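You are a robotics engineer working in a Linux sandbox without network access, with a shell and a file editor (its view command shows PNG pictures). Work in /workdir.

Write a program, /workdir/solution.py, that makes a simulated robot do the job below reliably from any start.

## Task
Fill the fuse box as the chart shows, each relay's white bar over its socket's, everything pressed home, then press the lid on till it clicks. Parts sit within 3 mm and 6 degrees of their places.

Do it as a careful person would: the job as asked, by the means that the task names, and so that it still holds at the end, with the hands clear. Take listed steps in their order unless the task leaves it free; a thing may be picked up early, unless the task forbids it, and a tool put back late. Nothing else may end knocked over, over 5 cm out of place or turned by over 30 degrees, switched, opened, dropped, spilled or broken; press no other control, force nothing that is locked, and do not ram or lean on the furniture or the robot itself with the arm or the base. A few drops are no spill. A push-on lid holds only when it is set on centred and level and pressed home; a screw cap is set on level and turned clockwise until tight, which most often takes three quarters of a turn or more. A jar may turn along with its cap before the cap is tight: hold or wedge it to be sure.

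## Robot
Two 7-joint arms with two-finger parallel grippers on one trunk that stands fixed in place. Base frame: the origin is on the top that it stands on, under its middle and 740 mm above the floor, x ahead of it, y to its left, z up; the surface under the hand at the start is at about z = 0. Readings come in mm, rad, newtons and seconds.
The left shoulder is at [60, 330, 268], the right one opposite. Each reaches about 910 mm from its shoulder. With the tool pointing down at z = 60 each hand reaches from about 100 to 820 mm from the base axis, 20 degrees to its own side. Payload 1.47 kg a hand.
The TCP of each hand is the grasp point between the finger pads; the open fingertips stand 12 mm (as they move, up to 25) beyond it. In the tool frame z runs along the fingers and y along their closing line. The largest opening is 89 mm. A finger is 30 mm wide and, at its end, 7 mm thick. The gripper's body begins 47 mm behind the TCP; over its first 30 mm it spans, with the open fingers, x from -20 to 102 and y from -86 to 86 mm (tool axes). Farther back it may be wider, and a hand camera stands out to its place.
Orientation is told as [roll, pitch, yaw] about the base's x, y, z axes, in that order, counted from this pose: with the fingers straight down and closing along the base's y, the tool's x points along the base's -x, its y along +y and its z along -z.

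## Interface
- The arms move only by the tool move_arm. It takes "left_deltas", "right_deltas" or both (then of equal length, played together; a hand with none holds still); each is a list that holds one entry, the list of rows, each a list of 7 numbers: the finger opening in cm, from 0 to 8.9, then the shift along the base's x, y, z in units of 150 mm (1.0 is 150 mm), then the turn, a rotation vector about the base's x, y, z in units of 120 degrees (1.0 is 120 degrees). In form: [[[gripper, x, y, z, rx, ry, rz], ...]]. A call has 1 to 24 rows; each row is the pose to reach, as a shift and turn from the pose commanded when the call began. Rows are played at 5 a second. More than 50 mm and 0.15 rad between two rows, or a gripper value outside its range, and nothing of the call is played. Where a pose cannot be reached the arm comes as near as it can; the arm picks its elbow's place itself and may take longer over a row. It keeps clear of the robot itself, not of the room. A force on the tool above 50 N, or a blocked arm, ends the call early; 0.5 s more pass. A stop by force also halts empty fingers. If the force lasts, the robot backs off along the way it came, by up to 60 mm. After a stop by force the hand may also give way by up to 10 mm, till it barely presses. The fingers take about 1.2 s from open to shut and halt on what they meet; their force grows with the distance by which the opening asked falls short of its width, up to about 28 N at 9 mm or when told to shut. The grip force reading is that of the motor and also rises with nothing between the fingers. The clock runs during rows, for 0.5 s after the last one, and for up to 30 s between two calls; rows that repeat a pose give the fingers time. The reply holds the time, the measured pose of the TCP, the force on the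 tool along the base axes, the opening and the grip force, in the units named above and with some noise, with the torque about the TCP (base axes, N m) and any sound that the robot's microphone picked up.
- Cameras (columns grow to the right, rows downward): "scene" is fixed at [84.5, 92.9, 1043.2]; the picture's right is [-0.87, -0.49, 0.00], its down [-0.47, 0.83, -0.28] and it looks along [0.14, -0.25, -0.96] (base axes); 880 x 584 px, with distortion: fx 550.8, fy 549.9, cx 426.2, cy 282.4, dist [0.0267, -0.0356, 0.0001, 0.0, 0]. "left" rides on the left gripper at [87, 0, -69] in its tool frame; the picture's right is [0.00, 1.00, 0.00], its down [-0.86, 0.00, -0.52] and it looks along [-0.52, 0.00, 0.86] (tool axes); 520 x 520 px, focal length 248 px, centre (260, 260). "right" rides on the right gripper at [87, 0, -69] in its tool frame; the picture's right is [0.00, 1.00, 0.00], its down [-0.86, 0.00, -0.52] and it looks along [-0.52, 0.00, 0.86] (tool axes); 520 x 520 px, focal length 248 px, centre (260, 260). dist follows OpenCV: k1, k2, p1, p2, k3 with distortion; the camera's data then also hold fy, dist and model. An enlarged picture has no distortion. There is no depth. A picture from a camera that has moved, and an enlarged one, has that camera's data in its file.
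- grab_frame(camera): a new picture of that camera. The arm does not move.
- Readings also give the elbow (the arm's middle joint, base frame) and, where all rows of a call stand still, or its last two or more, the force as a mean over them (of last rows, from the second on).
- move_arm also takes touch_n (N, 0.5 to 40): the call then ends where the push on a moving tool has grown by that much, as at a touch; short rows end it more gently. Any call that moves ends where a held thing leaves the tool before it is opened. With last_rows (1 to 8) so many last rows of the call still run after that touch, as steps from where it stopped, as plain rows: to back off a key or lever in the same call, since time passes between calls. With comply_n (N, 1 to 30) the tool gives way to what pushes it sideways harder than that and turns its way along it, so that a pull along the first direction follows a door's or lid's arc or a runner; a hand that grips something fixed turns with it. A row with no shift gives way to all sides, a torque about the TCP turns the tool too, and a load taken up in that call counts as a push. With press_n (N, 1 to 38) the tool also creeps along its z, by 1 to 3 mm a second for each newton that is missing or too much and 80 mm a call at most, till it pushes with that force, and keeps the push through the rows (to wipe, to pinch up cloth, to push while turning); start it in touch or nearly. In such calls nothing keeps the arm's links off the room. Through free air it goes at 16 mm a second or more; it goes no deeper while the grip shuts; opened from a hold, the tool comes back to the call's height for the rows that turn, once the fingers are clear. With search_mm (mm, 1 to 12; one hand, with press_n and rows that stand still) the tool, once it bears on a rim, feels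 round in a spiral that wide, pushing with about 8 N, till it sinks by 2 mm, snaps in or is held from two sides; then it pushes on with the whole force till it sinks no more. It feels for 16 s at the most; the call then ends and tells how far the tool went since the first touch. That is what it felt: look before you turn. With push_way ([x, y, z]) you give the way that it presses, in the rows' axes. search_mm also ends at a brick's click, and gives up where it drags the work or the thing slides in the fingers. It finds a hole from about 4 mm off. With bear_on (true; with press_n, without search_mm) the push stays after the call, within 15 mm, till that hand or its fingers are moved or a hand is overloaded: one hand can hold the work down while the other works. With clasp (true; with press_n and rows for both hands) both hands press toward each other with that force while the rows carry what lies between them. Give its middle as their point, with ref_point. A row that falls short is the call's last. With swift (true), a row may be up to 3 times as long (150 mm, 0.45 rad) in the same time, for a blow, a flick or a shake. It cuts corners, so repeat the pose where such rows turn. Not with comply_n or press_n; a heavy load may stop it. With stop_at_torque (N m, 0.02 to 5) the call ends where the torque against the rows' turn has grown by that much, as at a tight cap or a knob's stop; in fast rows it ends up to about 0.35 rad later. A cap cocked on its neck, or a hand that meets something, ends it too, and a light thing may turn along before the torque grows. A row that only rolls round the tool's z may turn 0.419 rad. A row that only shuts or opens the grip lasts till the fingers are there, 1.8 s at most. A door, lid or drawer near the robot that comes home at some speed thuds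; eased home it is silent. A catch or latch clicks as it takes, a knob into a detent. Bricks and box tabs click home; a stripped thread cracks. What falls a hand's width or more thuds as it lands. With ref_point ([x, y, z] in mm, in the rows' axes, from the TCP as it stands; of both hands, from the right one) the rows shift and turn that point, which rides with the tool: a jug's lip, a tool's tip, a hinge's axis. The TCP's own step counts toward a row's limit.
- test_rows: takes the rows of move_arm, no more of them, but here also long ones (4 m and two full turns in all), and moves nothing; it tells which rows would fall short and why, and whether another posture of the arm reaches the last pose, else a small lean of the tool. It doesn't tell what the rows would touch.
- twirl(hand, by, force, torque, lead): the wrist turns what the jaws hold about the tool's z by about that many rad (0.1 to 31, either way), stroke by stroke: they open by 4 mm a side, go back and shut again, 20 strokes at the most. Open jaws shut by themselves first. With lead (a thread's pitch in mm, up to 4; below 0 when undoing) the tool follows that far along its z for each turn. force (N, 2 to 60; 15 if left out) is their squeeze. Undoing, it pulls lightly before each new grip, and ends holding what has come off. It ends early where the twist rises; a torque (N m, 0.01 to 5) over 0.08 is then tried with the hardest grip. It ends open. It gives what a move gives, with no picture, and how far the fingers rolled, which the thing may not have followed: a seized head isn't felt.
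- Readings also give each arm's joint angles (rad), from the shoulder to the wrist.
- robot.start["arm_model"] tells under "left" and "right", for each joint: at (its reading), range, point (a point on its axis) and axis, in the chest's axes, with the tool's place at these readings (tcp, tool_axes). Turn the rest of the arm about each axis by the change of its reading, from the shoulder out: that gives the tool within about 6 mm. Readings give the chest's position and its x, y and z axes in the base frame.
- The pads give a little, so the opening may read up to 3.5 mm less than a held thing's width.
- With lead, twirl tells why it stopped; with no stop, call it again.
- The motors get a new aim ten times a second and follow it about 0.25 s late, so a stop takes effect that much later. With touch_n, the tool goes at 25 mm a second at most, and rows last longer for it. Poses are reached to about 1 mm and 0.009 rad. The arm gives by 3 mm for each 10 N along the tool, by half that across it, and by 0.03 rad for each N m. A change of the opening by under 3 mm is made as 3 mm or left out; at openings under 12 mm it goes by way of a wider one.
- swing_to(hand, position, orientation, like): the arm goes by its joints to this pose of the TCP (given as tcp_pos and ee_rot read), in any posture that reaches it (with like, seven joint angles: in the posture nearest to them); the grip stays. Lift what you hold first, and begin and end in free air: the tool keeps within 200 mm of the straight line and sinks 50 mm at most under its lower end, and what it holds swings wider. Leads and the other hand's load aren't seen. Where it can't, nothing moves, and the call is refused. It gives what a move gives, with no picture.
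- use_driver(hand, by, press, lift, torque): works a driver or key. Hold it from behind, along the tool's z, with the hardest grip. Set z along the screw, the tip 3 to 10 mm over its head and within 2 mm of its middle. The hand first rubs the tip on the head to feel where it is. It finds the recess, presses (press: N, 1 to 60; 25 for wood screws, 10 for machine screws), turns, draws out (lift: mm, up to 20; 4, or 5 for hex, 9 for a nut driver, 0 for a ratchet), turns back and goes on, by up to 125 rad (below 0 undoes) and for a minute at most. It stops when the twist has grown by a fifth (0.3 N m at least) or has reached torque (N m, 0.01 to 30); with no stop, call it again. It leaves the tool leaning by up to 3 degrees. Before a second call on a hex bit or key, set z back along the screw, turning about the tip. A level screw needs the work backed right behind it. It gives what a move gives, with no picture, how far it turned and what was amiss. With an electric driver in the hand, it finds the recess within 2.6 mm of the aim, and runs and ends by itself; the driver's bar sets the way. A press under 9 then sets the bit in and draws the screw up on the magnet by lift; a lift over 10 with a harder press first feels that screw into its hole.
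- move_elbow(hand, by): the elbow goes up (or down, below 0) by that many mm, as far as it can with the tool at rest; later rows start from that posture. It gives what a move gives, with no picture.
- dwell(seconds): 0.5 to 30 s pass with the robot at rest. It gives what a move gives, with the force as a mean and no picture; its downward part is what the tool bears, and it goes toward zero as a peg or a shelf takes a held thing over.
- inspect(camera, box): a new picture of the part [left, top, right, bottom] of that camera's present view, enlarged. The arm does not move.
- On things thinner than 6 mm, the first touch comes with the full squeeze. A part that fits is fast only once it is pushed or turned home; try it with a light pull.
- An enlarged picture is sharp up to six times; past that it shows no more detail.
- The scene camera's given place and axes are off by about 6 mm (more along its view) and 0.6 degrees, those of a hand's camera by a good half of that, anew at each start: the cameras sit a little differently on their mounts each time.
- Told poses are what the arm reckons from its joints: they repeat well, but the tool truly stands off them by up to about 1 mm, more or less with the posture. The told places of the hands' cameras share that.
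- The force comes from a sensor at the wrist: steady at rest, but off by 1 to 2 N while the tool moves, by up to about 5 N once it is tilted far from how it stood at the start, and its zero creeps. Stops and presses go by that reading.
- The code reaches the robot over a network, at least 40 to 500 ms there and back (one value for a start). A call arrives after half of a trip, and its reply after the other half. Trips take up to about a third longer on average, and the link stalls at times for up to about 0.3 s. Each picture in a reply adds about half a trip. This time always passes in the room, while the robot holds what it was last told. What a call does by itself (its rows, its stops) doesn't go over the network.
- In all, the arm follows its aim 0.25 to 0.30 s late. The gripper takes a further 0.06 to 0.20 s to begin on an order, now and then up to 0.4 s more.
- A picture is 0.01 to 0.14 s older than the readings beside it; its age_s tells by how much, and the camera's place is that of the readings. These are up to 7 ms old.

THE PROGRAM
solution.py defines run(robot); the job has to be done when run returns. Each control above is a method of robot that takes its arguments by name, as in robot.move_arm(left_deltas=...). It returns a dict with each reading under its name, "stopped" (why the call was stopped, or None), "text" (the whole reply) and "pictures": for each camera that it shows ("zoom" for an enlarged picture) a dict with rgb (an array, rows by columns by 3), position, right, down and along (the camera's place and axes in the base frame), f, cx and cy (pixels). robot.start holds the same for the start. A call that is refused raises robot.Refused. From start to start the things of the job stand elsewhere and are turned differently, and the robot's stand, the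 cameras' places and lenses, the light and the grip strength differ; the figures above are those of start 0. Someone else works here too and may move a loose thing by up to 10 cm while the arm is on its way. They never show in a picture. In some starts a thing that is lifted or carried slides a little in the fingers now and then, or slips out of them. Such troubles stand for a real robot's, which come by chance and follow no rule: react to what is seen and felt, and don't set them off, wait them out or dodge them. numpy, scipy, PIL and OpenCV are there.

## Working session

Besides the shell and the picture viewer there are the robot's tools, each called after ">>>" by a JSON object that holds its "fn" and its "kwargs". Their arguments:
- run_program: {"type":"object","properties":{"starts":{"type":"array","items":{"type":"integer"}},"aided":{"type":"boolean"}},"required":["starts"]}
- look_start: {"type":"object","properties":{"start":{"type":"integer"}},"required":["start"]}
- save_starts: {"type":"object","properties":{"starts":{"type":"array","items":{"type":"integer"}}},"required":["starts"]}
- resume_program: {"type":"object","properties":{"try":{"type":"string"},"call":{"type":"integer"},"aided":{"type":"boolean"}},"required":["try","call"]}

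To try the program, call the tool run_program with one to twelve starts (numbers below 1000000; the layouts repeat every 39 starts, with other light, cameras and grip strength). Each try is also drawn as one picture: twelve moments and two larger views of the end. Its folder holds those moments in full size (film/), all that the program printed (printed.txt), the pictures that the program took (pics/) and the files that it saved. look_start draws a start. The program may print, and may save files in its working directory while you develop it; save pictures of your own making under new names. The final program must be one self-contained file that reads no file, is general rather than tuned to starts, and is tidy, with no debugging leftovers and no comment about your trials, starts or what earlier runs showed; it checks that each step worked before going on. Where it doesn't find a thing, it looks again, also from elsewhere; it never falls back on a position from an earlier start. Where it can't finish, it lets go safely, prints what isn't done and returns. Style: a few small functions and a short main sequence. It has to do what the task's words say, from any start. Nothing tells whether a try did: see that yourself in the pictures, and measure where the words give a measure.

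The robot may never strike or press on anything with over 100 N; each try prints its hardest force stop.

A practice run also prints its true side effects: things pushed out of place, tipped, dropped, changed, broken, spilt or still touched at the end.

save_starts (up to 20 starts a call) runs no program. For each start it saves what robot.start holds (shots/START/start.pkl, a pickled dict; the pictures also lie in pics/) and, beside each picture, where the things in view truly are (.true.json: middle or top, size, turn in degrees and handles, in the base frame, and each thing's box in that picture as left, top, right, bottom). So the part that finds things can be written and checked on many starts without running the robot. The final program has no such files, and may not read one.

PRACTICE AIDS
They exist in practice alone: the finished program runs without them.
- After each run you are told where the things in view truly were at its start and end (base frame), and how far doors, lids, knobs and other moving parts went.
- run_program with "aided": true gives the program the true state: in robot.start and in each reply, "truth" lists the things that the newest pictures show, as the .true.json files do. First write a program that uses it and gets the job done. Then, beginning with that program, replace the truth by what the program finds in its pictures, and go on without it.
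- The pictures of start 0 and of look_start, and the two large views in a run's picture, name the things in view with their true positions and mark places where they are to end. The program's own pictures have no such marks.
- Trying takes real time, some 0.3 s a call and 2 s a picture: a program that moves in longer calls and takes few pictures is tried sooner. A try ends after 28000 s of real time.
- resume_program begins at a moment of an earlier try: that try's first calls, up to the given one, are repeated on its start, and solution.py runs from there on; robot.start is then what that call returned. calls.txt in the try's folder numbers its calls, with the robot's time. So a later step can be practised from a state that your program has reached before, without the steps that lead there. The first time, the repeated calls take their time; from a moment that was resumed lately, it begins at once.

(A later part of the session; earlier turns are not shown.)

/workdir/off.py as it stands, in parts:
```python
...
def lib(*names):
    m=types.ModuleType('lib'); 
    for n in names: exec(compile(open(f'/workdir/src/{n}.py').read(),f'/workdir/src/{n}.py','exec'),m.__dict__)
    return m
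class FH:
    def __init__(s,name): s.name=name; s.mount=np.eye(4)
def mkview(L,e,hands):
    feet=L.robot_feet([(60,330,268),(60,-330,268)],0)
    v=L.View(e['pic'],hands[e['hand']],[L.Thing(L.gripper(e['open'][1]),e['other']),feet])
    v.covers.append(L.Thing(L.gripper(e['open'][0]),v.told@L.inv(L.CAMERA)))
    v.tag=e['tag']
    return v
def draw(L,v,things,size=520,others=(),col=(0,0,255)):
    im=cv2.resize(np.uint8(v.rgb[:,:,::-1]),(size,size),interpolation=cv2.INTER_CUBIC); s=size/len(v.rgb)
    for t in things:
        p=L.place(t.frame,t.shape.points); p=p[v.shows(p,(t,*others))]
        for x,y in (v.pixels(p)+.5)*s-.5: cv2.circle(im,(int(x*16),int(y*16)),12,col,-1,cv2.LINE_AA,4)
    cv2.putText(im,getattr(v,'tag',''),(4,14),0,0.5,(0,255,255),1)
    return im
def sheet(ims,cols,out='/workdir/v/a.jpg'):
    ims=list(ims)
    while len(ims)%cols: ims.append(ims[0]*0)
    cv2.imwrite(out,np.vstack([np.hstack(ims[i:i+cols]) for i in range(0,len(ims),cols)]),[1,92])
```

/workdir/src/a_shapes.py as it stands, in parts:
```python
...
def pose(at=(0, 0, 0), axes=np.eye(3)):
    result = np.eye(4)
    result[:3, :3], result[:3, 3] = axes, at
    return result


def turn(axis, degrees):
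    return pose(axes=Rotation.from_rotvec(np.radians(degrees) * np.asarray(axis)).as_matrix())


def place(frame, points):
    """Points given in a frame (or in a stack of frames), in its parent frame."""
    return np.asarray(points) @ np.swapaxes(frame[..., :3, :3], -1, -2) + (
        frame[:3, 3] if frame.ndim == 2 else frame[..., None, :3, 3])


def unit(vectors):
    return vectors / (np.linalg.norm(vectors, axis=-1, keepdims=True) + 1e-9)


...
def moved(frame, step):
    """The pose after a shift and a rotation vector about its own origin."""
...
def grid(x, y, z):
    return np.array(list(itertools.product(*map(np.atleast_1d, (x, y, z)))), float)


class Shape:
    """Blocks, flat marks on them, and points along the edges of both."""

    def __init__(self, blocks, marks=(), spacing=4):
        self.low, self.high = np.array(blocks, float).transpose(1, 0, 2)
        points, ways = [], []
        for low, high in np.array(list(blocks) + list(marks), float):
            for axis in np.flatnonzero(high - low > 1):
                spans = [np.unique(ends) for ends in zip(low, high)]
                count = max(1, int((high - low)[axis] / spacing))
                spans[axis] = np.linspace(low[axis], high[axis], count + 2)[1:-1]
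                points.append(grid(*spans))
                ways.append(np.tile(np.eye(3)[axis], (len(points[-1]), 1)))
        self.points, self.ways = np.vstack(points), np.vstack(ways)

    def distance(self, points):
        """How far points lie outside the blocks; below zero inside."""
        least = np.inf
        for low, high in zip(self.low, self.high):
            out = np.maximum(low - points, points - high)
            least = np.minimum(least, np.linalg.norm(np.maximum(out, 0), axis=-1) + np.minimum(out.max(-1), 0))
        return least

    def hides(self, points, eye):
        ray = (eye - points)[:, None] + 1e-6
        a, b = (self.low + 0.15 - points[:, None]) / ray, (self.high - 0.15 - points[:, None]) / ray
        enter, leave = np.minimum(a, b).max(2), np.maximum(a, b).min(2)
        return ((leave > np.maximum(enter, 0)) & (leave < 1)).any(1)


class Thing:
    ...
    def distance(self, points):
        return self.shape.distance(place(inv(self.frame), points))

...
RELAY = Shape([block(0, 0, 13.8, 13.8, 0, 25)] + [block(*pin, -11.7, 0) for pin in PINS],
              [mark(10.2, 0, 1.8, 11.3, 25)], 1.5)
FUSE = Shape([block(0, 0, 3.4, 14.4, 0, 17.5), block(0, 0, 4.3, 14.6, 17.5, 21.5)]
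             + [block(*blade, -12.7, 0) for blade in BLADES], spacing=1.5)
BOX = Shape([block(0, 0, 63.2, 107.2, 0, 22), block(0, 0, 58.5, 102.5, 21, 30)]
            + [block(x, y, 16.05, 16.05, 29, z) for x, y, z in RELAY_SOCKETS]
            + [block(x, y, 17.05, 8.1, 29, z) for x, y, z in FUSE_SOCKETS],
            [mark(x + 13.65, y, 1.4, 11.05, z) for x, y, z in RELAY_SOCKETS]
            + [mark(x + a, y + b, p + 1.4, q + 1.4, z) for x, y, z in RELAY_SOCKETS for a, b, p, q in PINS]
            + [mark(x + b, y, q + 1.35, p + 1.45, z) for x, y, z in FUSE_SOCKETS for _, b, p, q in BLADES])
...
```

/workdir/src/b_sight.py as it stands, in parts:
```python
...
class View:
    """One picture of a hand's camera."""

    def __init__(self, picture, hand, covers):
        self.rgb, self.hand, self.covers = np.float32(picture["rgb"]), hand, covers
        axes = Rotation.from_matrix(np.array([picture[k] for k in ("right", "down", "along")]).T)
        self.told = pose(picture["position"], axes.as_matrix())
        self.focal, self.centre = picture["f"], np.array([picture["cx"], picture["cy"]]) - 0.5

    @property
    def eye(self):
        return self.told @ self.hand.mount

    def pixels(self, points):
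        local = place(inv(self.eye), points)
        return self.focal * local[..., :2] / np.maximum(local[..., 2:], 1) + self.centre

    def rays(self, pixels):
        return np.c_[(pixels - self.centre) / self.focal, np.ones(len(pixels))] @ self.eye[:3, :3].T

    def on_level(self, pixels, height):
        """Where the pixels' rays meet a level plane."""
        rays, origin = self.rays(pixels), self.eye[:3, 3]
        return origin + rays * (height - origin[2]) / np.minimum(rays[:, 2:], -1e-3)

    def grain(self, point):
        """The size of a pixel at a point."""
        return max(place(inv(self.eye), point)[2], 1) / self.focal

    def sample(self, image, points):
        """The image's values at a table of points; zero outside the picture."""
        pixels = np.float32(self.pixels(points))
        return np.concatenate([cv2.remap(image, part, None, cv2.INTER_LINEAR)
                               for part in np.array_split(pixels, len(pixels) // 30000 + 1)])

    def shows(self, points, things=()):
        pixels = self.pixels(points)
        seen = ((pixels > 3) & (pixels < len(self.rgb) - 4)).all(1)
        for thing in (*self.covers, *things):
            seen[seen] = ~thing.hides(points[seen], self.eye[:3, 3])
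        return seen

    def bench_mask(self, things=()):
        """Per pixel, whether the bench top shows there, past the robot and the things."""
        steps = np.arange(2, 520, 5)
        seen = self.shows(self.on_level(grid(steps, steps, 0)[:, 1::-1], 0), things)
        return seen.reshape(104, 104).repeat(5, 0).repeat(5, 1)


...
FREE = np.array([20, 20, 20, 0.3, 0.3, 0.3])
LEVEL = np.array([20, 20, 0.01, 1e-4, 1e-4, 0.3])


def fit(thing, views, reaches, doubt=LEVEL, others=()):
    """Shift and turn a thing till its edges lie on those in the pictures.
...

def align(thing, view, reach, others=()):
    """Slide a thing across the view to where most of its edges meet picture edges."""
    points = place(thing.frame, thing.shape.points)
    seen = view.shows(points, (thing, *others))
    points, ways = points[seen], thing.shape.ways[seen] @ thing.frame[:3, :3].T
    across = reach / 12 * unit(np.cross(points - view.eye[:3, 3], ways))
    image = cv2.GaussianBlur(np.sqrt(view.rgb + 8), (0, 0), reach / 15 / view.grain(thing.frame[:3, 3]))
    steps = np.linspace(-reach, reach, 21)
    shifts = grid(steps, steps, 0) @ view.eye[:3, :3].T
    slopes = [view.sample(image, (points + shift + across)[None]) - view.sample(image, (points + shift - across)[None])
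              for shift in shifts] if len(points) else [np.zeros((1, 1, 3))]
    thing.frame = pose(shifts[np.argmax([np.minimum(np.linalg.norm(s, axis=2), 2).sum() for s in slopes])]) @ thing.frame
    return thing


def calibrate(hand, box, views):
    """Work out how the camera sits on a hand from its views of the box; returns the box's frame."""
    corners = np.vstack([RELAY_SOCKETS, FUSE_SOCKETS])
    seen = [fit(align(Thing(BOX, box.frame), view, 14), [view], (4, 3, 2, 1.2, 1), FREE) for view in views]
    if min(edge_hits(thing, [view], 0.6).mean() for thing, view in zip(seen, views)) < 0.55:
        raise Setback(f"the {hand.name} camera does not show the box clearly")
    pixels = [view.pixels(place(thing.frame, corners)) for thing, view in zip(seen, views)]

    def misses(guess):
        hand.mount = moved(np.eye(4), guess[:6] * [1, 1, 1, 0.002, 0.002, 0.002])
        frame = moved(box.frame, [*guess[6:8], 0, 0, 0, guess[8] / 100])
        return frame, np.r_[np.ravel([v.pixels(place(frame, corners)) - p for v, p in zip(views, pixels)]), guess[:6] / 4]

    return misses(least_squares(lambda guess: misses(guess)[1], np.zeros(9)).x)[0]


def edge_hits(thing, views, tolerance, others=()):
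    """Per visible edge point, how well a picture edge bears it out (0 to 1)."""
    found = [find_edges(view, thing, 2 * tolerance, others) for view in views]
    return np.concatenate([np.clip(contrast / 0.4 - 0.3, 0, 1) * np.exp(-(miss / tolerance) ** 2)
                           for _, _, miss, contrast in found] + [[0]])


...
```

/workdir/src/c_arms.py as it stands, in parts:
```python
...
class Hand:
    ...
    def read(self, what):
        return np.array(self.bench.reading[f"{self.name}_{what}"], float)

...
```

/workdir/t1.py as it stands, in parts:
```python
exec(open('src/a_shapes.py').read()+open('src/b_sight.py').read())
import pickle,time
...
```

View /workdir/v/a.jpg

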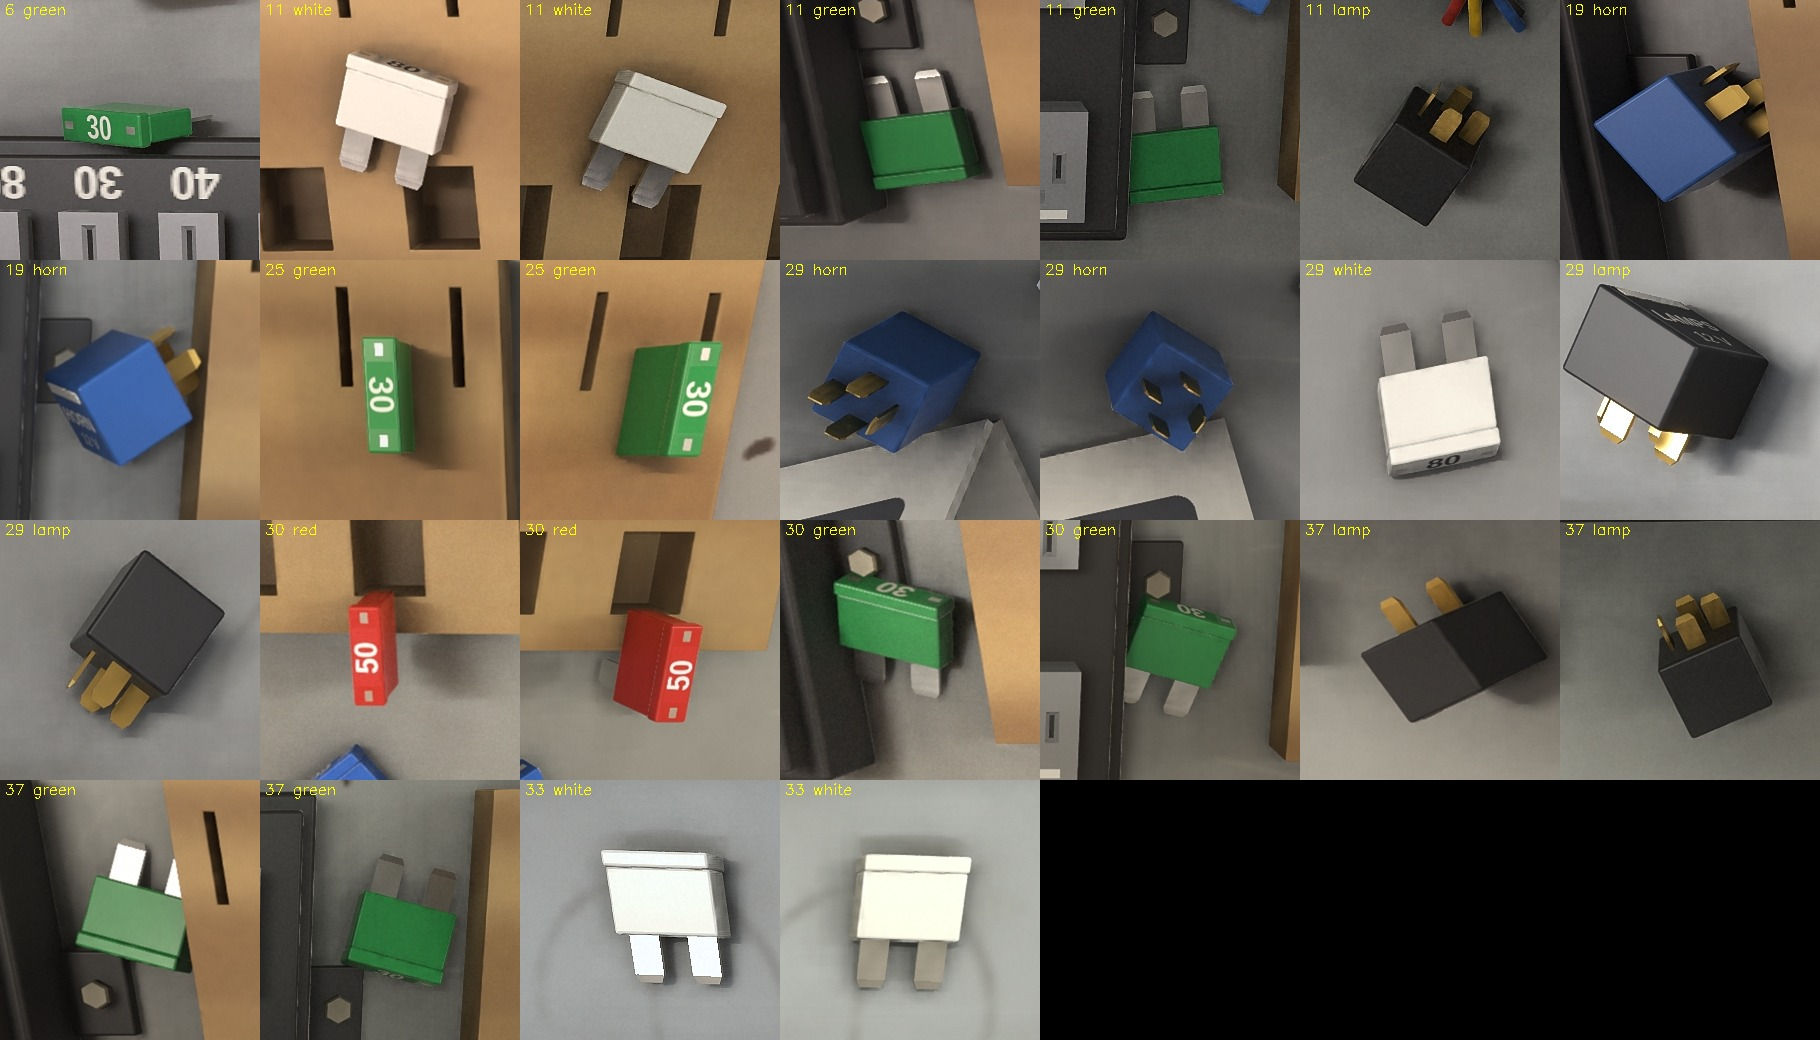

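```bash
cd /workdir && python3 - <<'EOF'
s=open('src/b_sight.py').read()
a=s.index('def align('); b=s.index('def calibrate(')
s=s[:a]+'''def match(shape, frames, view, reach, others=(), cell=0.8):
    """Slide each frame across the view, by up to reach, to where the shape's edges meet
    most picture edges. Returns the scores and the things so placed, the best first."""
    scale, count = view.grain(frames[0][:3, 3]) / cell, int(reach / cell)
    image = cv2.GaussianBlur(cv2.resize(np.sqrt(view.rgb + 8), None, fx=scale, fy=scale, interpolation=cv2.INTER_AREA), (0, 0), 0.6)
    across, down = (cv2.Sobel(image, -1, *order, scale=0.25) for order in ((1, 0), (0, 1)))
    slopes = np.array([np.linalg.norm(np.cos(a) * across + np.sin(a) * down, axis=2) for a in np.arange(12) * np.pi / 12])
    crests = np.clip((slopes - 1.5 * np.roll(slopes, 6, 0) - 0.12) / 0.35, 0, 1)
    crests = np.pad(np.float32(crests), ((0, 0), (count, count + 1), (count, count + 1)))
    windows = np.lib.stride_tricks.sliding_window_view(crests, (2 * count + 1,) * 2, (1, 2))
    results = []
    for frame in frames:
        thing = Thing(shape, frame)
        points = place(frame, shape.points[::2])
        seen = view.shows(points, (thing, *others))
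        pixels = view.pixels(points[seen])
        along = view.pixels(points[seen] + shape.ways[::2][seen] @ frame[:3, :3].T) - pixels
        bins = np.int32(np.round(np.arctan2(along[:, 0], -along[:, 1]) * 12 / np.pi)) % 12
        x, y = np.int32((pixels + 0.5) * scale).T
        scores = windows[bins, y, x].sum(0) - 0.4 * len(bins)
        row, column = np.unravel_index(scores.argmax(), scores.shape)
        thing.frame = pose(view.eye[:3, :2] @ (column - count, row - count) * cell) @ frame
        results.append((scores.max(), thing))
    return sorted(results, key=lambda result: -result[0])


'''+s[b:]
s=s.replace("fit(align(Thing(BOX, box.frame), view, 14), [view], (4, 3, 2, 1.2, 1), FREE)","fit(match(BOX, [box.frame], view, 16, cell=1.2)[0][1], [view], (4, 3, 2, 1.2, 1), FREE)")
open('src/b_sight.py','w').write(s)
EOF
cat > src/b_parts.py <<'EOF'


# ---------------------------------------------------------- finding parts

HUES = {"red": 2, "orange": 22, "yellow": 46, "green": 135, "blue": 216}
# The ways a part may rest, as a tip from upright and a roll about its own axis.
STANCES = {FUSE: [(87, 0), (0, 0), (90, 90), (180, 0)],
           RELAY: [(0, 0), (180, 0), (90, 0), (90, 90), (90, 180), (90, 270)]}


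def middle(part):
    return place(part.frame, part.shape.centre)


def colour_name(samples, grey, plain):
    """The name of the hue of some pixels, seen against a grey; plain if they have none."""
    pixels = np.float32(samples / grey * grey.mean())
    hue, saturation, _ = cv2.cvtColor(pixels[None], cv2.COLOR_RGB2HSV)[0].T
    vivid = (saturation > 0.3) & (np.ptp(pixels, axis=1) > 22)
    if vivid.mean() < 0.4:
        return plain
    return min(HUES, key=lambda name: np.median(np.abs((hue[vivid] - HUES[name] + 180) % 360 - 180)))


def colour_of(part, view, others=()):
    points = place(part.frame, part.shape.skin)
    points = points[view.shows(points, (part, *others))]
    if len(points) < 6:
        return None
    return colour_name(view.sample(view.rgb, points[None])[0], view.hand.grey, "white" if part.shape is FUSE else "black")


def settle(part, view, supports):
    """Slide a part along the line of sight till it lies on the bench or a support."""
    ray, points = unit(middle(part) - view.eye[:3, 3]), place(part.frame, part.shape.points)
    slide = -points[:, 2].min() / ray[2]
    body = place(part.frame, part.shape.skin)
    slides = slide - np.arange(0, 70, 0.5)
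    for support in supports:
        if support.distance(body + slide * ray).min() < -1:
            slide = next((s for s in slides if s <= slide and support.distance(body + s * ray).min() > -0.2), slide)
    part.frame = pose(slide * ray) @ part.frame
    return part


def merit(part, view, others):
    return (edge_hits(part, [view], 0.7, others) - 0.35).sum()


def recognise(view, spot, reach, supports, others=(), shapes=(FUSE, RELAY)):
    """The part that best explains the picture within reach of a spot; None if none does."""
    leads = []
    for shape in shapes:
        frames = [pose(spot) @ turn(Z, yaw) @ turn(Y, tip) @ turn(Z, roll) @ pose(-shape.centre)
                  for tip, roll in STANCES[shape] for yaw in range(0, 360, 10)]
        leads += match(shape, frames, view, reach, others)[:6]
    things, tries = (*supports, *others), []
    for _, part in leads:
        level = fit(settle(part, view, supports), [view], (2.5, 1.5, 1), LEVEL, things)
        tries.append((merit(level, view, things), level))
    for _, level in sorted(tries, key=lambda entry: -entry[0])[:4]:
        leaning = fit(Thing(level.shape, level.frame), [view], (4, 3, 2, 1.5, 1), LEANING, things)
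        leaning = fit(settle(leaning, view, supports), [view], (1, 1), LEANING / 20, things)
        tries.append((merit(leaning, view, things) * 0.85, leaning))
    score, part = max(tries, key=lambda entry: entry[0])
    part.colour = colour_of(part, view, things)
    part.score = score; part.hits = edge_hits(part, [view], 0.7, things).mean()
    return part


def blotches(view, hidden):
    """Pixels at the middles of patches that stand out from what is around them, the plainest last."""
    image = np.uint8(view.rgb)
    odd = np.abs(np.log((view.rgb + 15) / (cv2.medianBlur(image, 2 * int(28 / view.grain(view.ahead)) + 1) + 15.0))).max(2)
    odd = cv2.GaussianBlur(np.minimum(odd, 0.5) * view.bench_mask(hidden), (0, 0), 6 / view.grain(view.ahead))
    peaks = np.argwhere((odd == cv2.dilate(odd, np.ones((7, 7)))) & (odd > 0.12))
    return peaks[np.argsort(-odd[tuple(peaks.T)])][:, ::-1], odd
EOF
python3 - <<'EOF'
s=open('/workdir/src/a_shapes.py').read()
s=s.replace('''        self.points, self.ways = np.vstack(points), np.vstack(ways)
''','''        self.points, self.ways = np.vstack(points), np.vstack(ways)
        self.centre, half = (self.low[0] + self.high[0]) / 2, (self.high[0] - self.low[0]) / 2
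        steps = grid(*[(-1, -0.7, -0.25, 0.25, 0.7, 1)] * 3)
        self.skin = self.centre + half * steps[(np.abs(steps) == 1).sum(1) == 1]
''')
s=s.replace('"""Blocks, flat marks on them, and points along the edges of both."""','"""Blocks, flat marks on them, points along the edges of both, and points on the first block\'s faces."""')
open('/workdir/src/a_shapes.py','w').write(s)
s=open('/workdir/src/b_sight.py').read()
s=s.replace('''LEVEL = np.array([20, 20, 0.01, 1e-4, 1e-4, 0.3])''','''LEVEL = np.array([20, 20, 0.01, 1e-4, 1e-4, 0.3])
LEANING = np.array([20, 20, 2, 0.3, 0.3, 0.3])''')
s=s.replace('''    def pixels(self, points):''','''    @property
    def ahead(self):
        """The point of the bench in the middle of the picture."""
        return self.on_level(self.centre[None], 0)[0]

    def pixels(self, points):''')
open('/workdir/src/b_sight.py','w').write(s)
s=open('/workdir/off.py').read()
s=s.replace("s.mount=np.eye(4)","s.mount=np.eye(4); s.grey=np.ones(3)")
s+='''
def load(L,f):
    d=pickle.load(open(f,'rb')); H={n:FH(n) for n in ('left','right')}
    for n in H: H[n].mount=d['mounts'][n]
    V=[mkview(L,e,H) for e in d['log']]
    for v in V[:2]: v.hand.grey=np.median(v.rgb[v.bench_mask()],0)
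    box=L.Thing(L.BOX,d['boxes']['left']); hol=L.fit(L.Thing(L.HOLDER,d['things']['holder']),[v for v in V if v.tag=='survey'],(8,5,3,2))
    lid=L.Thing(L.LID,d['things']['lid']); chart=L.Thing(L.CHART,d['things']['chart'])
    T=[t for t in d['truth'] if 'blade' in t['name'] or 'relay' in t['name']]
    return d,V,box,hol,lid,chart,T
def truthR(L,t): return L.turn(L.Z,t['yaw'])@L.turn(L.Y,t.get('tilt',0))
DATA=[f for f in sorted(glob.glob('/workdir/runs/008*/data.pkl')+glob.glob('/workdir/runs/011*/data.pkl')) if __import__('os').path.getsize(f)>1e6 and '008_start6' not in f]
cv2.setNumThreads(1)
'''
open('/workdir/off.py','w').write(s)
EOF
cat > t11.py <<'EOF'
from off import *
L=lib('a_shapes','b_sight','b_parts')
bad=[];n=0;t0=time.time();S=[]
for f in DATA[int(sys.argv[1])::2]:
    d,V,box,hol,lid,chart,T=load(L,f)
    for v in V:
        if not v.tag.startswith('zoom'): continue
        c=[t for t in T if t['name']==v.tag[5:]]; t=min(c,key=lambda t:np.abs(v.pixels(np.array(t['centre']))-260).max())
        c=np.array(t['centre'])
        if not v.shows(c[None]+(0,0,3),[box,hol,lid,chart])[0]: continue
        px=v.pixels(c)+np.random.RandomState(n).uniform(-6,6,2)/v.grain(c)
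        p=L.recognise(v,v.on_level(px[None],12)[0],16,[box,hol],[lid,chart]); n+=1
        isf=p.shape is L.FUSE
        cen=L.place(p.frame,(0,0,4.45 if isf else 6.65)); err=np.linalg.norm(cen-c)
        ax=np.degrees(np.arccos(np.clip(p.frame[:3,2]@truthR(L,t)[:3,2],-1,1)))
        if not isf and t.get('tilt',0)<10: ax=max(ax,abs((np.degrees(np.arctan2(p.frame[1,0],p.frame[0,0]))-t['yaw']-90+180)%360-180))
        col={'lamp':'black','flasher':'yellow','horn':'blue'}.get(t['name'].split()[0],t['name'].split()[0])
        S.append((err,ax,p.score,p.hits,isf))
        if err>3 or ax>6 or col!=p.colour or isf!=('blade' in t['name']):
            print(f[14:-9],t['name'],c,t.get('tilt'),'->',isf,p.colour,cen-c,round(ax),round(p.score),round(p.hits,2))
            im=draw(L,v,[p],520,[box,hol]); x,y=np.clip(v.pixels(c).astype(int),130,389); bad.append(im[y-130:y+130,x-130:x+130])
S=np.array(S);print(n,(time.time()-t0)/n,np.percentile(S[:,:4],[1,5,50,90],axis=0))
pickle.dump(bad,open(f'/tmp/bad{sys.argv[1]}.pkl','wb'))
EOF
cat > both.sh <<'EOF'
export OMP_NUM_THREADS=1 OPENBLAS_NUM_THREADS=1
python3 $1 0 > /tmp/o0 2>&1 & python3 $1 1 > /tmp/o1 2>&1; wait; cat /tmp/o0 /tmp/o1
python3 -c "
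from off import *
b=pickle.load(open('/tmp/bad0.pkl','rb'))+pickle.load(open('/tmp/bad1.pkl','rb'))
if b: sheet(b[:28],7)"
EOF
sh both.sh t11.py | cut -c1-150 | tail -70
```

```text
008_start4 green blade fuse [206. -55.   5.] 90 -> True green [ 2.45 -1.17 -1.37] 68 87 0.89
008_start4 green blade fuse [318. 111.   4.] 87 -> True green [ 3.07 -1.3  -0.37] 0 109 0.9
008_start4 flasher relay [374.  74.  19.] 0 -> False yellow [ 2.75 -1.14 -0.65] 1 117 0.94
008_start4 green blade fuse [206. -55.   5.] 90 -> True green [-0.92 -0.16 -1.37] 66 141 0.92
008_start7 lamp relay [160.  75.  19.] 0 -> False black [-1.56 -4.35  0.03] 177 79 0.67
008_start7 lamp relay [160.  75.  19.] 0 -> False black [ 1.04 -0.52 -0.65] 179 86 0.79
011_start19 yellow blade fuse [ 398. -161.    4.] 87 -> True yellow [ 3.21 -1.45 -0.37] 0 130 0.92
011_start19 green blade fuse [180.  -7.   4.] 87 -> True white [ 2.62 -0.02 -0.01] 1 99 0.93
011_start19 blue blade fuse [ 63. 103.   4.] 87 -> True blue [ 3.1  -0.95 -0.37] 0 128 0.89
011_start19 orange blade fuse [ 93. -45.   4.] 87 -> True orange [ 2.94 -0.6  -0.37] 0 135 0.92
011_start19 green blade fuse [168. 140.   4.] 87 -> True white [ 2.94 -1.23 -0.07] 3 85 0.85
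011_start19 white blade fuse [455. 146.   4.] 87 -> True white [ 2.97 -0.36 -0.37] 0 102 0.89
011_start19 flasher relay [124.  45.  19.] 0 -> False yellow [ 3.38 -0.58 -0.65] 1 108 0.89
011_start19 horn relay [278.  -3.  16.] 81 -> False blue [  8.38 -10.55   1.14] 36 66 0.67
011_start19 white blade fuse [455. 146.   4.] 87 -> False black [-14.65 -15.46  10.5 ] 109 -1 0.34
011_start19 horn relay [278.  -3.  16.] 81 -> False blue [-0.17  0.11 -0.31] 143 93 0.78
011_start29 orange blade fuse [159.  82.   4.] 87 -> True orange [-0.24 -1.01 -0.37] 174 136 0.87
011_start29 green blade fuse [469.  88.   4.] 87 -> False green [-9.16  5.59 16.11] 72 35 0.73
011_start29 lamp relay [163. -29.  14.] 90 -> False black [-0.41 -0.84 -0.2 ] 22 123 0.84
011_start29 orange blade fuse [159.  82.   4.] 87 -> True orange [ 0.8  -0.77 -0.37] 174 120 0.86
011_start29 lamp relay [163. -29.  14.] 90 -> False black [ 0.05 -0.34 -0.2 ] 22 158 0.88
011_start33 green blade fuse [143. 427.   4.] 87 -> True green [ 0.83  0.51 -0.37] 174 122 0.93
011_start33 blue blade fuse [ 28. 130.   4.] 87 -> True blue [ 4.46 12.82  3.58] 173 52 0.6
011_start33 green blade fuse [143. 427.   4.] 87 -> True green [ 2.09  0.91 -0.37] 174 120 0.86
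011_start6 green blade fuse [108. -29.   4.] 87 -> True white [-0.26 -0.84 -0.37] 0 97 0.85
011_start6 red blade fuse [229. 237.   4.] 87 -> True red [ 2.79 -1.76 -0.37] 0 106 0.9
011_start6 green blade fuse [ 204. -282.   20.] 35 -> True white [ 1.92 17.27 -5.4 ] 96 66 0.62
011_start6 lamp relay [ 436. -165.   19.] 0 -> False black [ 5.09 -1.64  0.62] 175 66 0.61
133 1.130644586749543 [[  0.39   0.    40.29   0.6 ]
 [  0.54   0.05  71.41   0.67]
 [  1.33   0.41 111.64   0.9 ]
 [  3.31  71.2  144.33   0.94]]
008_start2 green blade fuse [148.  51.   4.] 87 -> True white [-1.   -0.15 -0.37] 0 96 0.84
008_start2 flasher relay [330.   2.  14.] 90 -> False yellow [-1.   -0.06 -0.2 ] 89 128 0.88
008_start2 horn relay [414. 225.  19.] 0 -> False blue [ 5.25 -2.24 -0.03] 178 69 0.64
008_start2 flasher relay [330.   2.  14.] 90 -> False yellow [-1.3   0.51 -0.2 ] 90 133 0.82
008_start2 lamp relay [ 381. -212.   14.] 90 -> False black [ 0.76 -0.28 -0.2 ] 9 130 0.86
008_start5 green blade fuse [ 97. 137.   4.] 87 -> True white [12.73 -7.29 12.12] 100 19 0.48
008_start5 orange blade fuse [366. 195.   4.] 87 -> True orange [ 1.25 -2.38 -0.37] 174 132 0.94
008_start5 green blade fuse [424. 314.   4.] 87 -> True green [ 2.11 -2.15 -0.37] 1 104 0.86
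008_start5 white blade fuse [126. 199.   4.] 87 -> True white [15.64  2.32 14.39] 97 47 0.54
008_start5 lamp relay [100.  75.  19.] 0 -> False black [ -1.57 -10.11   0.02] 178 55 0.55
008_start5 orange blade fuse [366. 195.   4.] 87 -> True orange [ 0.79  0.87 -0.37] 174 128 0.89
008_start5 flasher relay [293.  87.  19.] 0 -> False yellow [ 2.39  3.29 -0.65] 180 85 0.64
008_start5 lamp relay [100.  75.  19.] 0 -> False black [-2.92  2.7   0.05] 177 76 0.66
011_start11 white blade fuse [274.  85.  24.] 87 -> True white [ 0.65 -0.2  -0.37] 174 111 0.92
011_start11 horn relay [247. -56.  19.] 0 -> False blue [ 2.11 -7.49  0.17] 177 69 0.64
011_start11 white blade fuse [274.  85.  24.] 87 -> True white [ 0.95 -0.77 -0.22] 174 165 0.94
011_start11 lamp relay [422.  33.  19.] 0 -> False black [ 0.81 -0.5  -0.65] 179 75 0.82
011_start11 lamp relay [ 423. -268.   14.] 90 -> False black [ 0.75 -0.56 -0.2 ] 118 164 0.9
011_start25 green blade fuse [197. 150.  25.] 0 -> True green [0.2  1.24 9.79] 90 32 0.5
011_start25 white blade fuse [117. 136.   4.] 87 -> True white [ 2.35  1.88 -0.37] 2 85 0.69
011_start25 lamp relay [328. -50.  19.] 0 -> False black [ 3.31 -7.77  0.29] 177 72 0.65
011_start25 horn relay [ 64. 157.  19.] 0 -> False blue [-2.69 -1.5   0.65] 176 72 0.63
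011_start25 green blade fuse [ 12. 136.   4.] 87 -> True green [ 3.31 -0.15 -0.37] 0 123 0.9
011_start25 orange blade fuse [335. 115.   4.] 87 -> True orange [ 2.57 -1.7  -0.37] 0 108 0.9
011_start25 green blade fuse [197. 150.  25.] 0 -> True green [ 2.46 -2.63  8.55] 175 63 0.69
011_start25 lamp relay [328. -50.  19.] 0 -> False black [3.3  0.94 0.48] 176 86 0.68
011_start25 horn relay [ 64. 157.  19.] 0 -> False blue [ 3.06 -0.9  -0.65] 1 118 0.92
011_start30 green blade fuse [295. -66.   5.] 77 -> True green [-7.84 -0.06 -1.37] 161 58 0.61
011_start30 lamp relay [148. -81.  19.] 0 -> False black [-2.12 -8.08  0.24] 177 72 0.65
011_start30 green blade fuse [295. -66.   5.] 77 -> True green [-0.06  0.94 -1.37] 20 44 0.56
011_start37 green blade fuse [ 245. -102.    5.] 76 -> True white [-1.77 -7.11 -0.85] 5 45 0.58
011_start37 lamp relay [ 382. -199.   14.] 90 -> False black [-0.12  0.07 -0.2 ] 108 132 0.83
011_start37 lamp relay [212. 177.  19.] 0 -> False black [ 1.08  0.23 -0.65] 180 119 0.73
011_start37 lamp relay [ 382. -199.   14.] 90 -> False black [ 0.89  0.58 -0.2 ] 107 151 0.88
114 1.1096765702230889 [[  0.43   0.    33.45   0.51]
 [  0.54   0.03  56.95   0.6 ]
 [  1.27   0.56 111.23   0.9 ]
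 [  4.07 174.81 139.6    0.93]]
```

```bash
cd /workdir && python3 - <<'EOF'
s=open('src/b_parts.py').read()
a=s.index('def merit('); b=s.index('def blotches(')
s=s[:a]+'''def judged(part, view, others):
    """The part, with how much of the picture it explains and how clearly."""
    hits = edge_hits(part, [view], 0.7, others)
    part.merit, part.clarity = (hits - 0.4).sum(), hits.sum() / (len(hits) + 20)
    return part


def by_merit(parts):
    return sorted(parts, key=lambda part: -part.merit)


def lying(shape, view, spot, reach, supports, others):
    """The likeliest poses of a part that rests on one of its faces."""
    for tip, rolls in STANCES[shape]:
        frames = [pose(spot) @ turn(Z, yaw) @ turn(Y, tip) @ turn(Z, roll) @ pose(-shape.centre)
                  for roll in rolls for yaw in np.arange(0, 360, 7.5)]
        for _, part in match(shape, frames, view, reach, (*supports, *others))[:2 + len(rolls)]:
            fit(settle(part, view, supports), [view], (2.5, 1.5, 1), LEVEL, (*supports, *others))
            yield judged(part, view, (*supports, *others))


def leaning(shape, view, spot, supports, others):
    """The likeliest poses of a part that leans any way."""
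    chance, things = np.random.default_rng(0), (*supports, *others)
    frames = [pose(spot, axes) @ pose(-shape.centre) for axes in Rotation.random(1200, chance).as_matrix()]
    for reach, spread in ((12, 0.14), (4, 0.07)):
        leads = [settle(part, view, supports) for _, part in match(shape, frames, view, reach, things)[:10]]
        frames = [moved(part.frame @ pose(shape.centre), np.r_[0, 0, 0, chance.normal(0, spread, 3)]) @ pose(-shape.centre)
                  for part in leads for _ in range(25)]
    for _, part in match(shape, frames, view, 3, things)[:5]:
        fit(part, [view], (2.5, 1.5, 1), LEANING, things)
        yield judged(fit(settle(part, view, supports), [view], (1, 1), LEANING / 20, things), view, things)


def recognise(view, spot, reach, supports, others=()):
    """The part that best explains the picture within reach of a spot; None if none does."""
    tries = by_merit(part for shape in STANCES for part in lying(shape, view, spot, reach, supports, others))
    part = tries[0]; part.lean=0
    if part.merit > 15 and part.clarity < 0.72:
        other = by_merit(lead for shape in STANCES for lead in leaning(shape, view, middle(part), supports, others))[0]
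        other.lean=1
        part = other if other.merit > 1.15 * part.merit else part
    part.colour = colour_of(part, view, (*supports, *others))
    return part


'''+s[b:]
s=s.replace('''STANCES = {FUSE: [(87, 0), (0, 0), (90, 90), (180, 0)],
           RELAY: [(0, 0), (180, 0), (90, 0), (90, 90), (90, 180), (90, 270)]}''','''STANCES = {FUSE: [(87, [0]), (0, [0])], RELAY: [(0, [0]), (180, [0]), (90, [0, 90, 180, 270])]}''')
s=s.replace('''    vivid = (saturation > 0.3) & (np.ptp(pixels, axis=1) > 22)
    if vivid.mean() < 0.4:
''','''    vivid = (saturation > 0.2) & (np.ptp(pixels, axis=1) > 20)
    colour_name.dbg=(np.percentile(saturation,[50,80]),np.percentile(np.ptp(pixels, axis=1),[50,80]),np.median(hue[saturation>=np.median(saturation)]))
    if vivid.mean() < 0.25:
''')
open('src/b_parts.py','w').write(s)
s=open('src/b_sight.py').read()
s=s.replace("    crests = np.pad(","    crests = (crests + np.array([cv2.dilate(crest, np.ones((3, 3))) for crest in crests])) / 2\n    crests = np.pad(")
open('src/b_sight.py','w').write(s)
s=open('t11.py').read()
s=s.replace("[box,hol],[lid,chart]); n+=1","[box,hol,L.Thing(L.BOX_FITTINGS,box.frame)],[lid,chart]); n+=1")
s=s.replace("p.score","p.merit").replace("p.hits","p.clarity")
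s=s.replace("        if not isf and t.get","        if t.get('tilt',0)>20 and t['tilt']<150: ax=abs(np.degrees(np.arccos(abs(p.frame[2,2])))-min(t['tilt'],180-t['tilt']))\n        if not isf and t.get")
s=s.replace("if err>3 or","C.append((col,*L.colour_name.dbg[0],*L.colour_name.dbg[1],L.colour_name.dbg[2])) if err<4 else 0\n        if err>4 or")
s=s.replace("S=[]","S=[];C=[]").replace("round(p.clarity,2))","round(p.clarity,2),p.lean)")
s+="\npickle.dump(C,open(f'/tmp/col{sys.argv[1]}.pkl','wb'))\n"
open('t11.py','w').write(s)
EOF
sh both.sh t11.py | cut -c1-150 | tail -50; python3 - <<'EOF'
import pickle,numpy as np
np.set_printoptions(precision=2,suppress=True,linewidth=170)
C=pickle.load(open('/tmp/col0.pkl','rb'))+pickle.load(open('/tmp/col1.pkl','rb'))
for c in set(x[0] for x in C):
    A=np.array([x[1:] for x in C if x[0]==c]); A[:,4]=(A[:,4]+60)%360-60; print(c,len(A),A.min(0),A.max(0))
EOF
```

```text
008_start1 green blade fuse [ 85. -39.   4.] 87 -> True white [-1.16 -1.58 -0.37] 0 93 0.75 0
011_start19 green blade fuse [168. 140.   4.] 87 -> True white [ 2.74 -0.72 -0.37] 0 80 0.72 0
011_start19 horn relay [278.  -3.  16.] 81 -> False blue [ 1.71  0.97 -2.2 ] 9 52 0.56 0
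011_start19 white blade fuse [455. 146.   4.] 87 -> False black [ -8.67 -12.79  15.67] 6 48 0.58 1
011_start6 green blade fuse [ 204. -282.   20.] 35 -> False black [15.75  6.63 38.38] 54 75 0.61 1
133 1.6553640903386855 [[  0.39   0.    52.64   0.59]
 [  0.52   0.    76.06   0.72]
 [  1.29   0.   102.02   0.82]
 [  2.97   0.9  131.65   0.86]]
008_start5 green blade fuse [ 97. 137.   4.] 87 -> True white [15.1  -7.72 13.15] 87 5 0.39 0
008_start5 white blade fuse [126. 199.   4.] 87 -> True white [ 0.11 -0.68 13.15] 87 9 0.4 0
008_start5 lamp relay [100.  75.  19.] 0 -> False black [-3.7   3.03 -0.65] 180 69 0.6 0
011_start11 white blade fuse [274.  85.  24.] 87 -> False orange [-5.74  8.5   2.76] 87 5 0.38 0
011_start11 lamp relay [422.  33.  19.] 0 -> False black [ 0.81 -0.5  -0.65] 179 67 0.73 0
011_start25 green blade fuse [197. 150.  25.] 0 -> False orange [ 0.17  4.73 17.22] 155 29 0.47 1
011_start25 green blade fuse [197. 150.  25.] 0 -> False yellow [  2.99 -14.22   1.92] 91 9 0.41 0
011_start30 green blade fuse [295. -66.   5.] 77 -> True green [-14.66  13.69  15.3 ] 54 95 0.67 1
011_start30 green blade fuse [295. -66.   5.] 77 -> False green [-2.65 -0.83 13.8 ] 4 39 0.49 1
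011_start37 green blade fuse [ 245. -102.    5.] 76 -> True green [0.24 6.21 6.09] 2 87 0.71 1
011_start37 green blade fuse [ 245. -102.    5.] 76 -> True green [ 0.06  0.76 -1.37] 11 98 0.69 0
114 1.701868212013914 [[  0.43   0.     5.86   0.39]
 [  0.55   0.    55.21   0.56]
 [  1.26   0.   102.41   0.82]
 [  3.08   2.   127.42   0.86]]
green 39 [  0.11   0.19  16.19  22.24 111.4 ] [  0.63   0.69  88.15 106.91 141.35]
black 42 [  0.03   0.04   1.09   1.73 -32.98] [  0.14   0.29   7.98  17.94 288.47]
blue 44 [  0.2    0.39  28.41  40.75 218.25] [  0.73   0.78 142.18 177.09 234.26]
orange 22 [ 0.34  0.63 42.33 84.69 16.84] [  0.82   0.86 144.22 203.17  27.38]
red 22 [ 0.37  0.47 49.63 69.54 -1.75] [  0.75   0.77 140.64 189.08 178.92]
white 21 [0.01 0.02 1.59 2.57 6.74] [  0.15   0.16  28.85  32.06 216.6 ]
yellow 46 [ 0.47  0.61 43.34 79.1  36.63] [  0.82   0.89 148.85 212.73  49.31]
```

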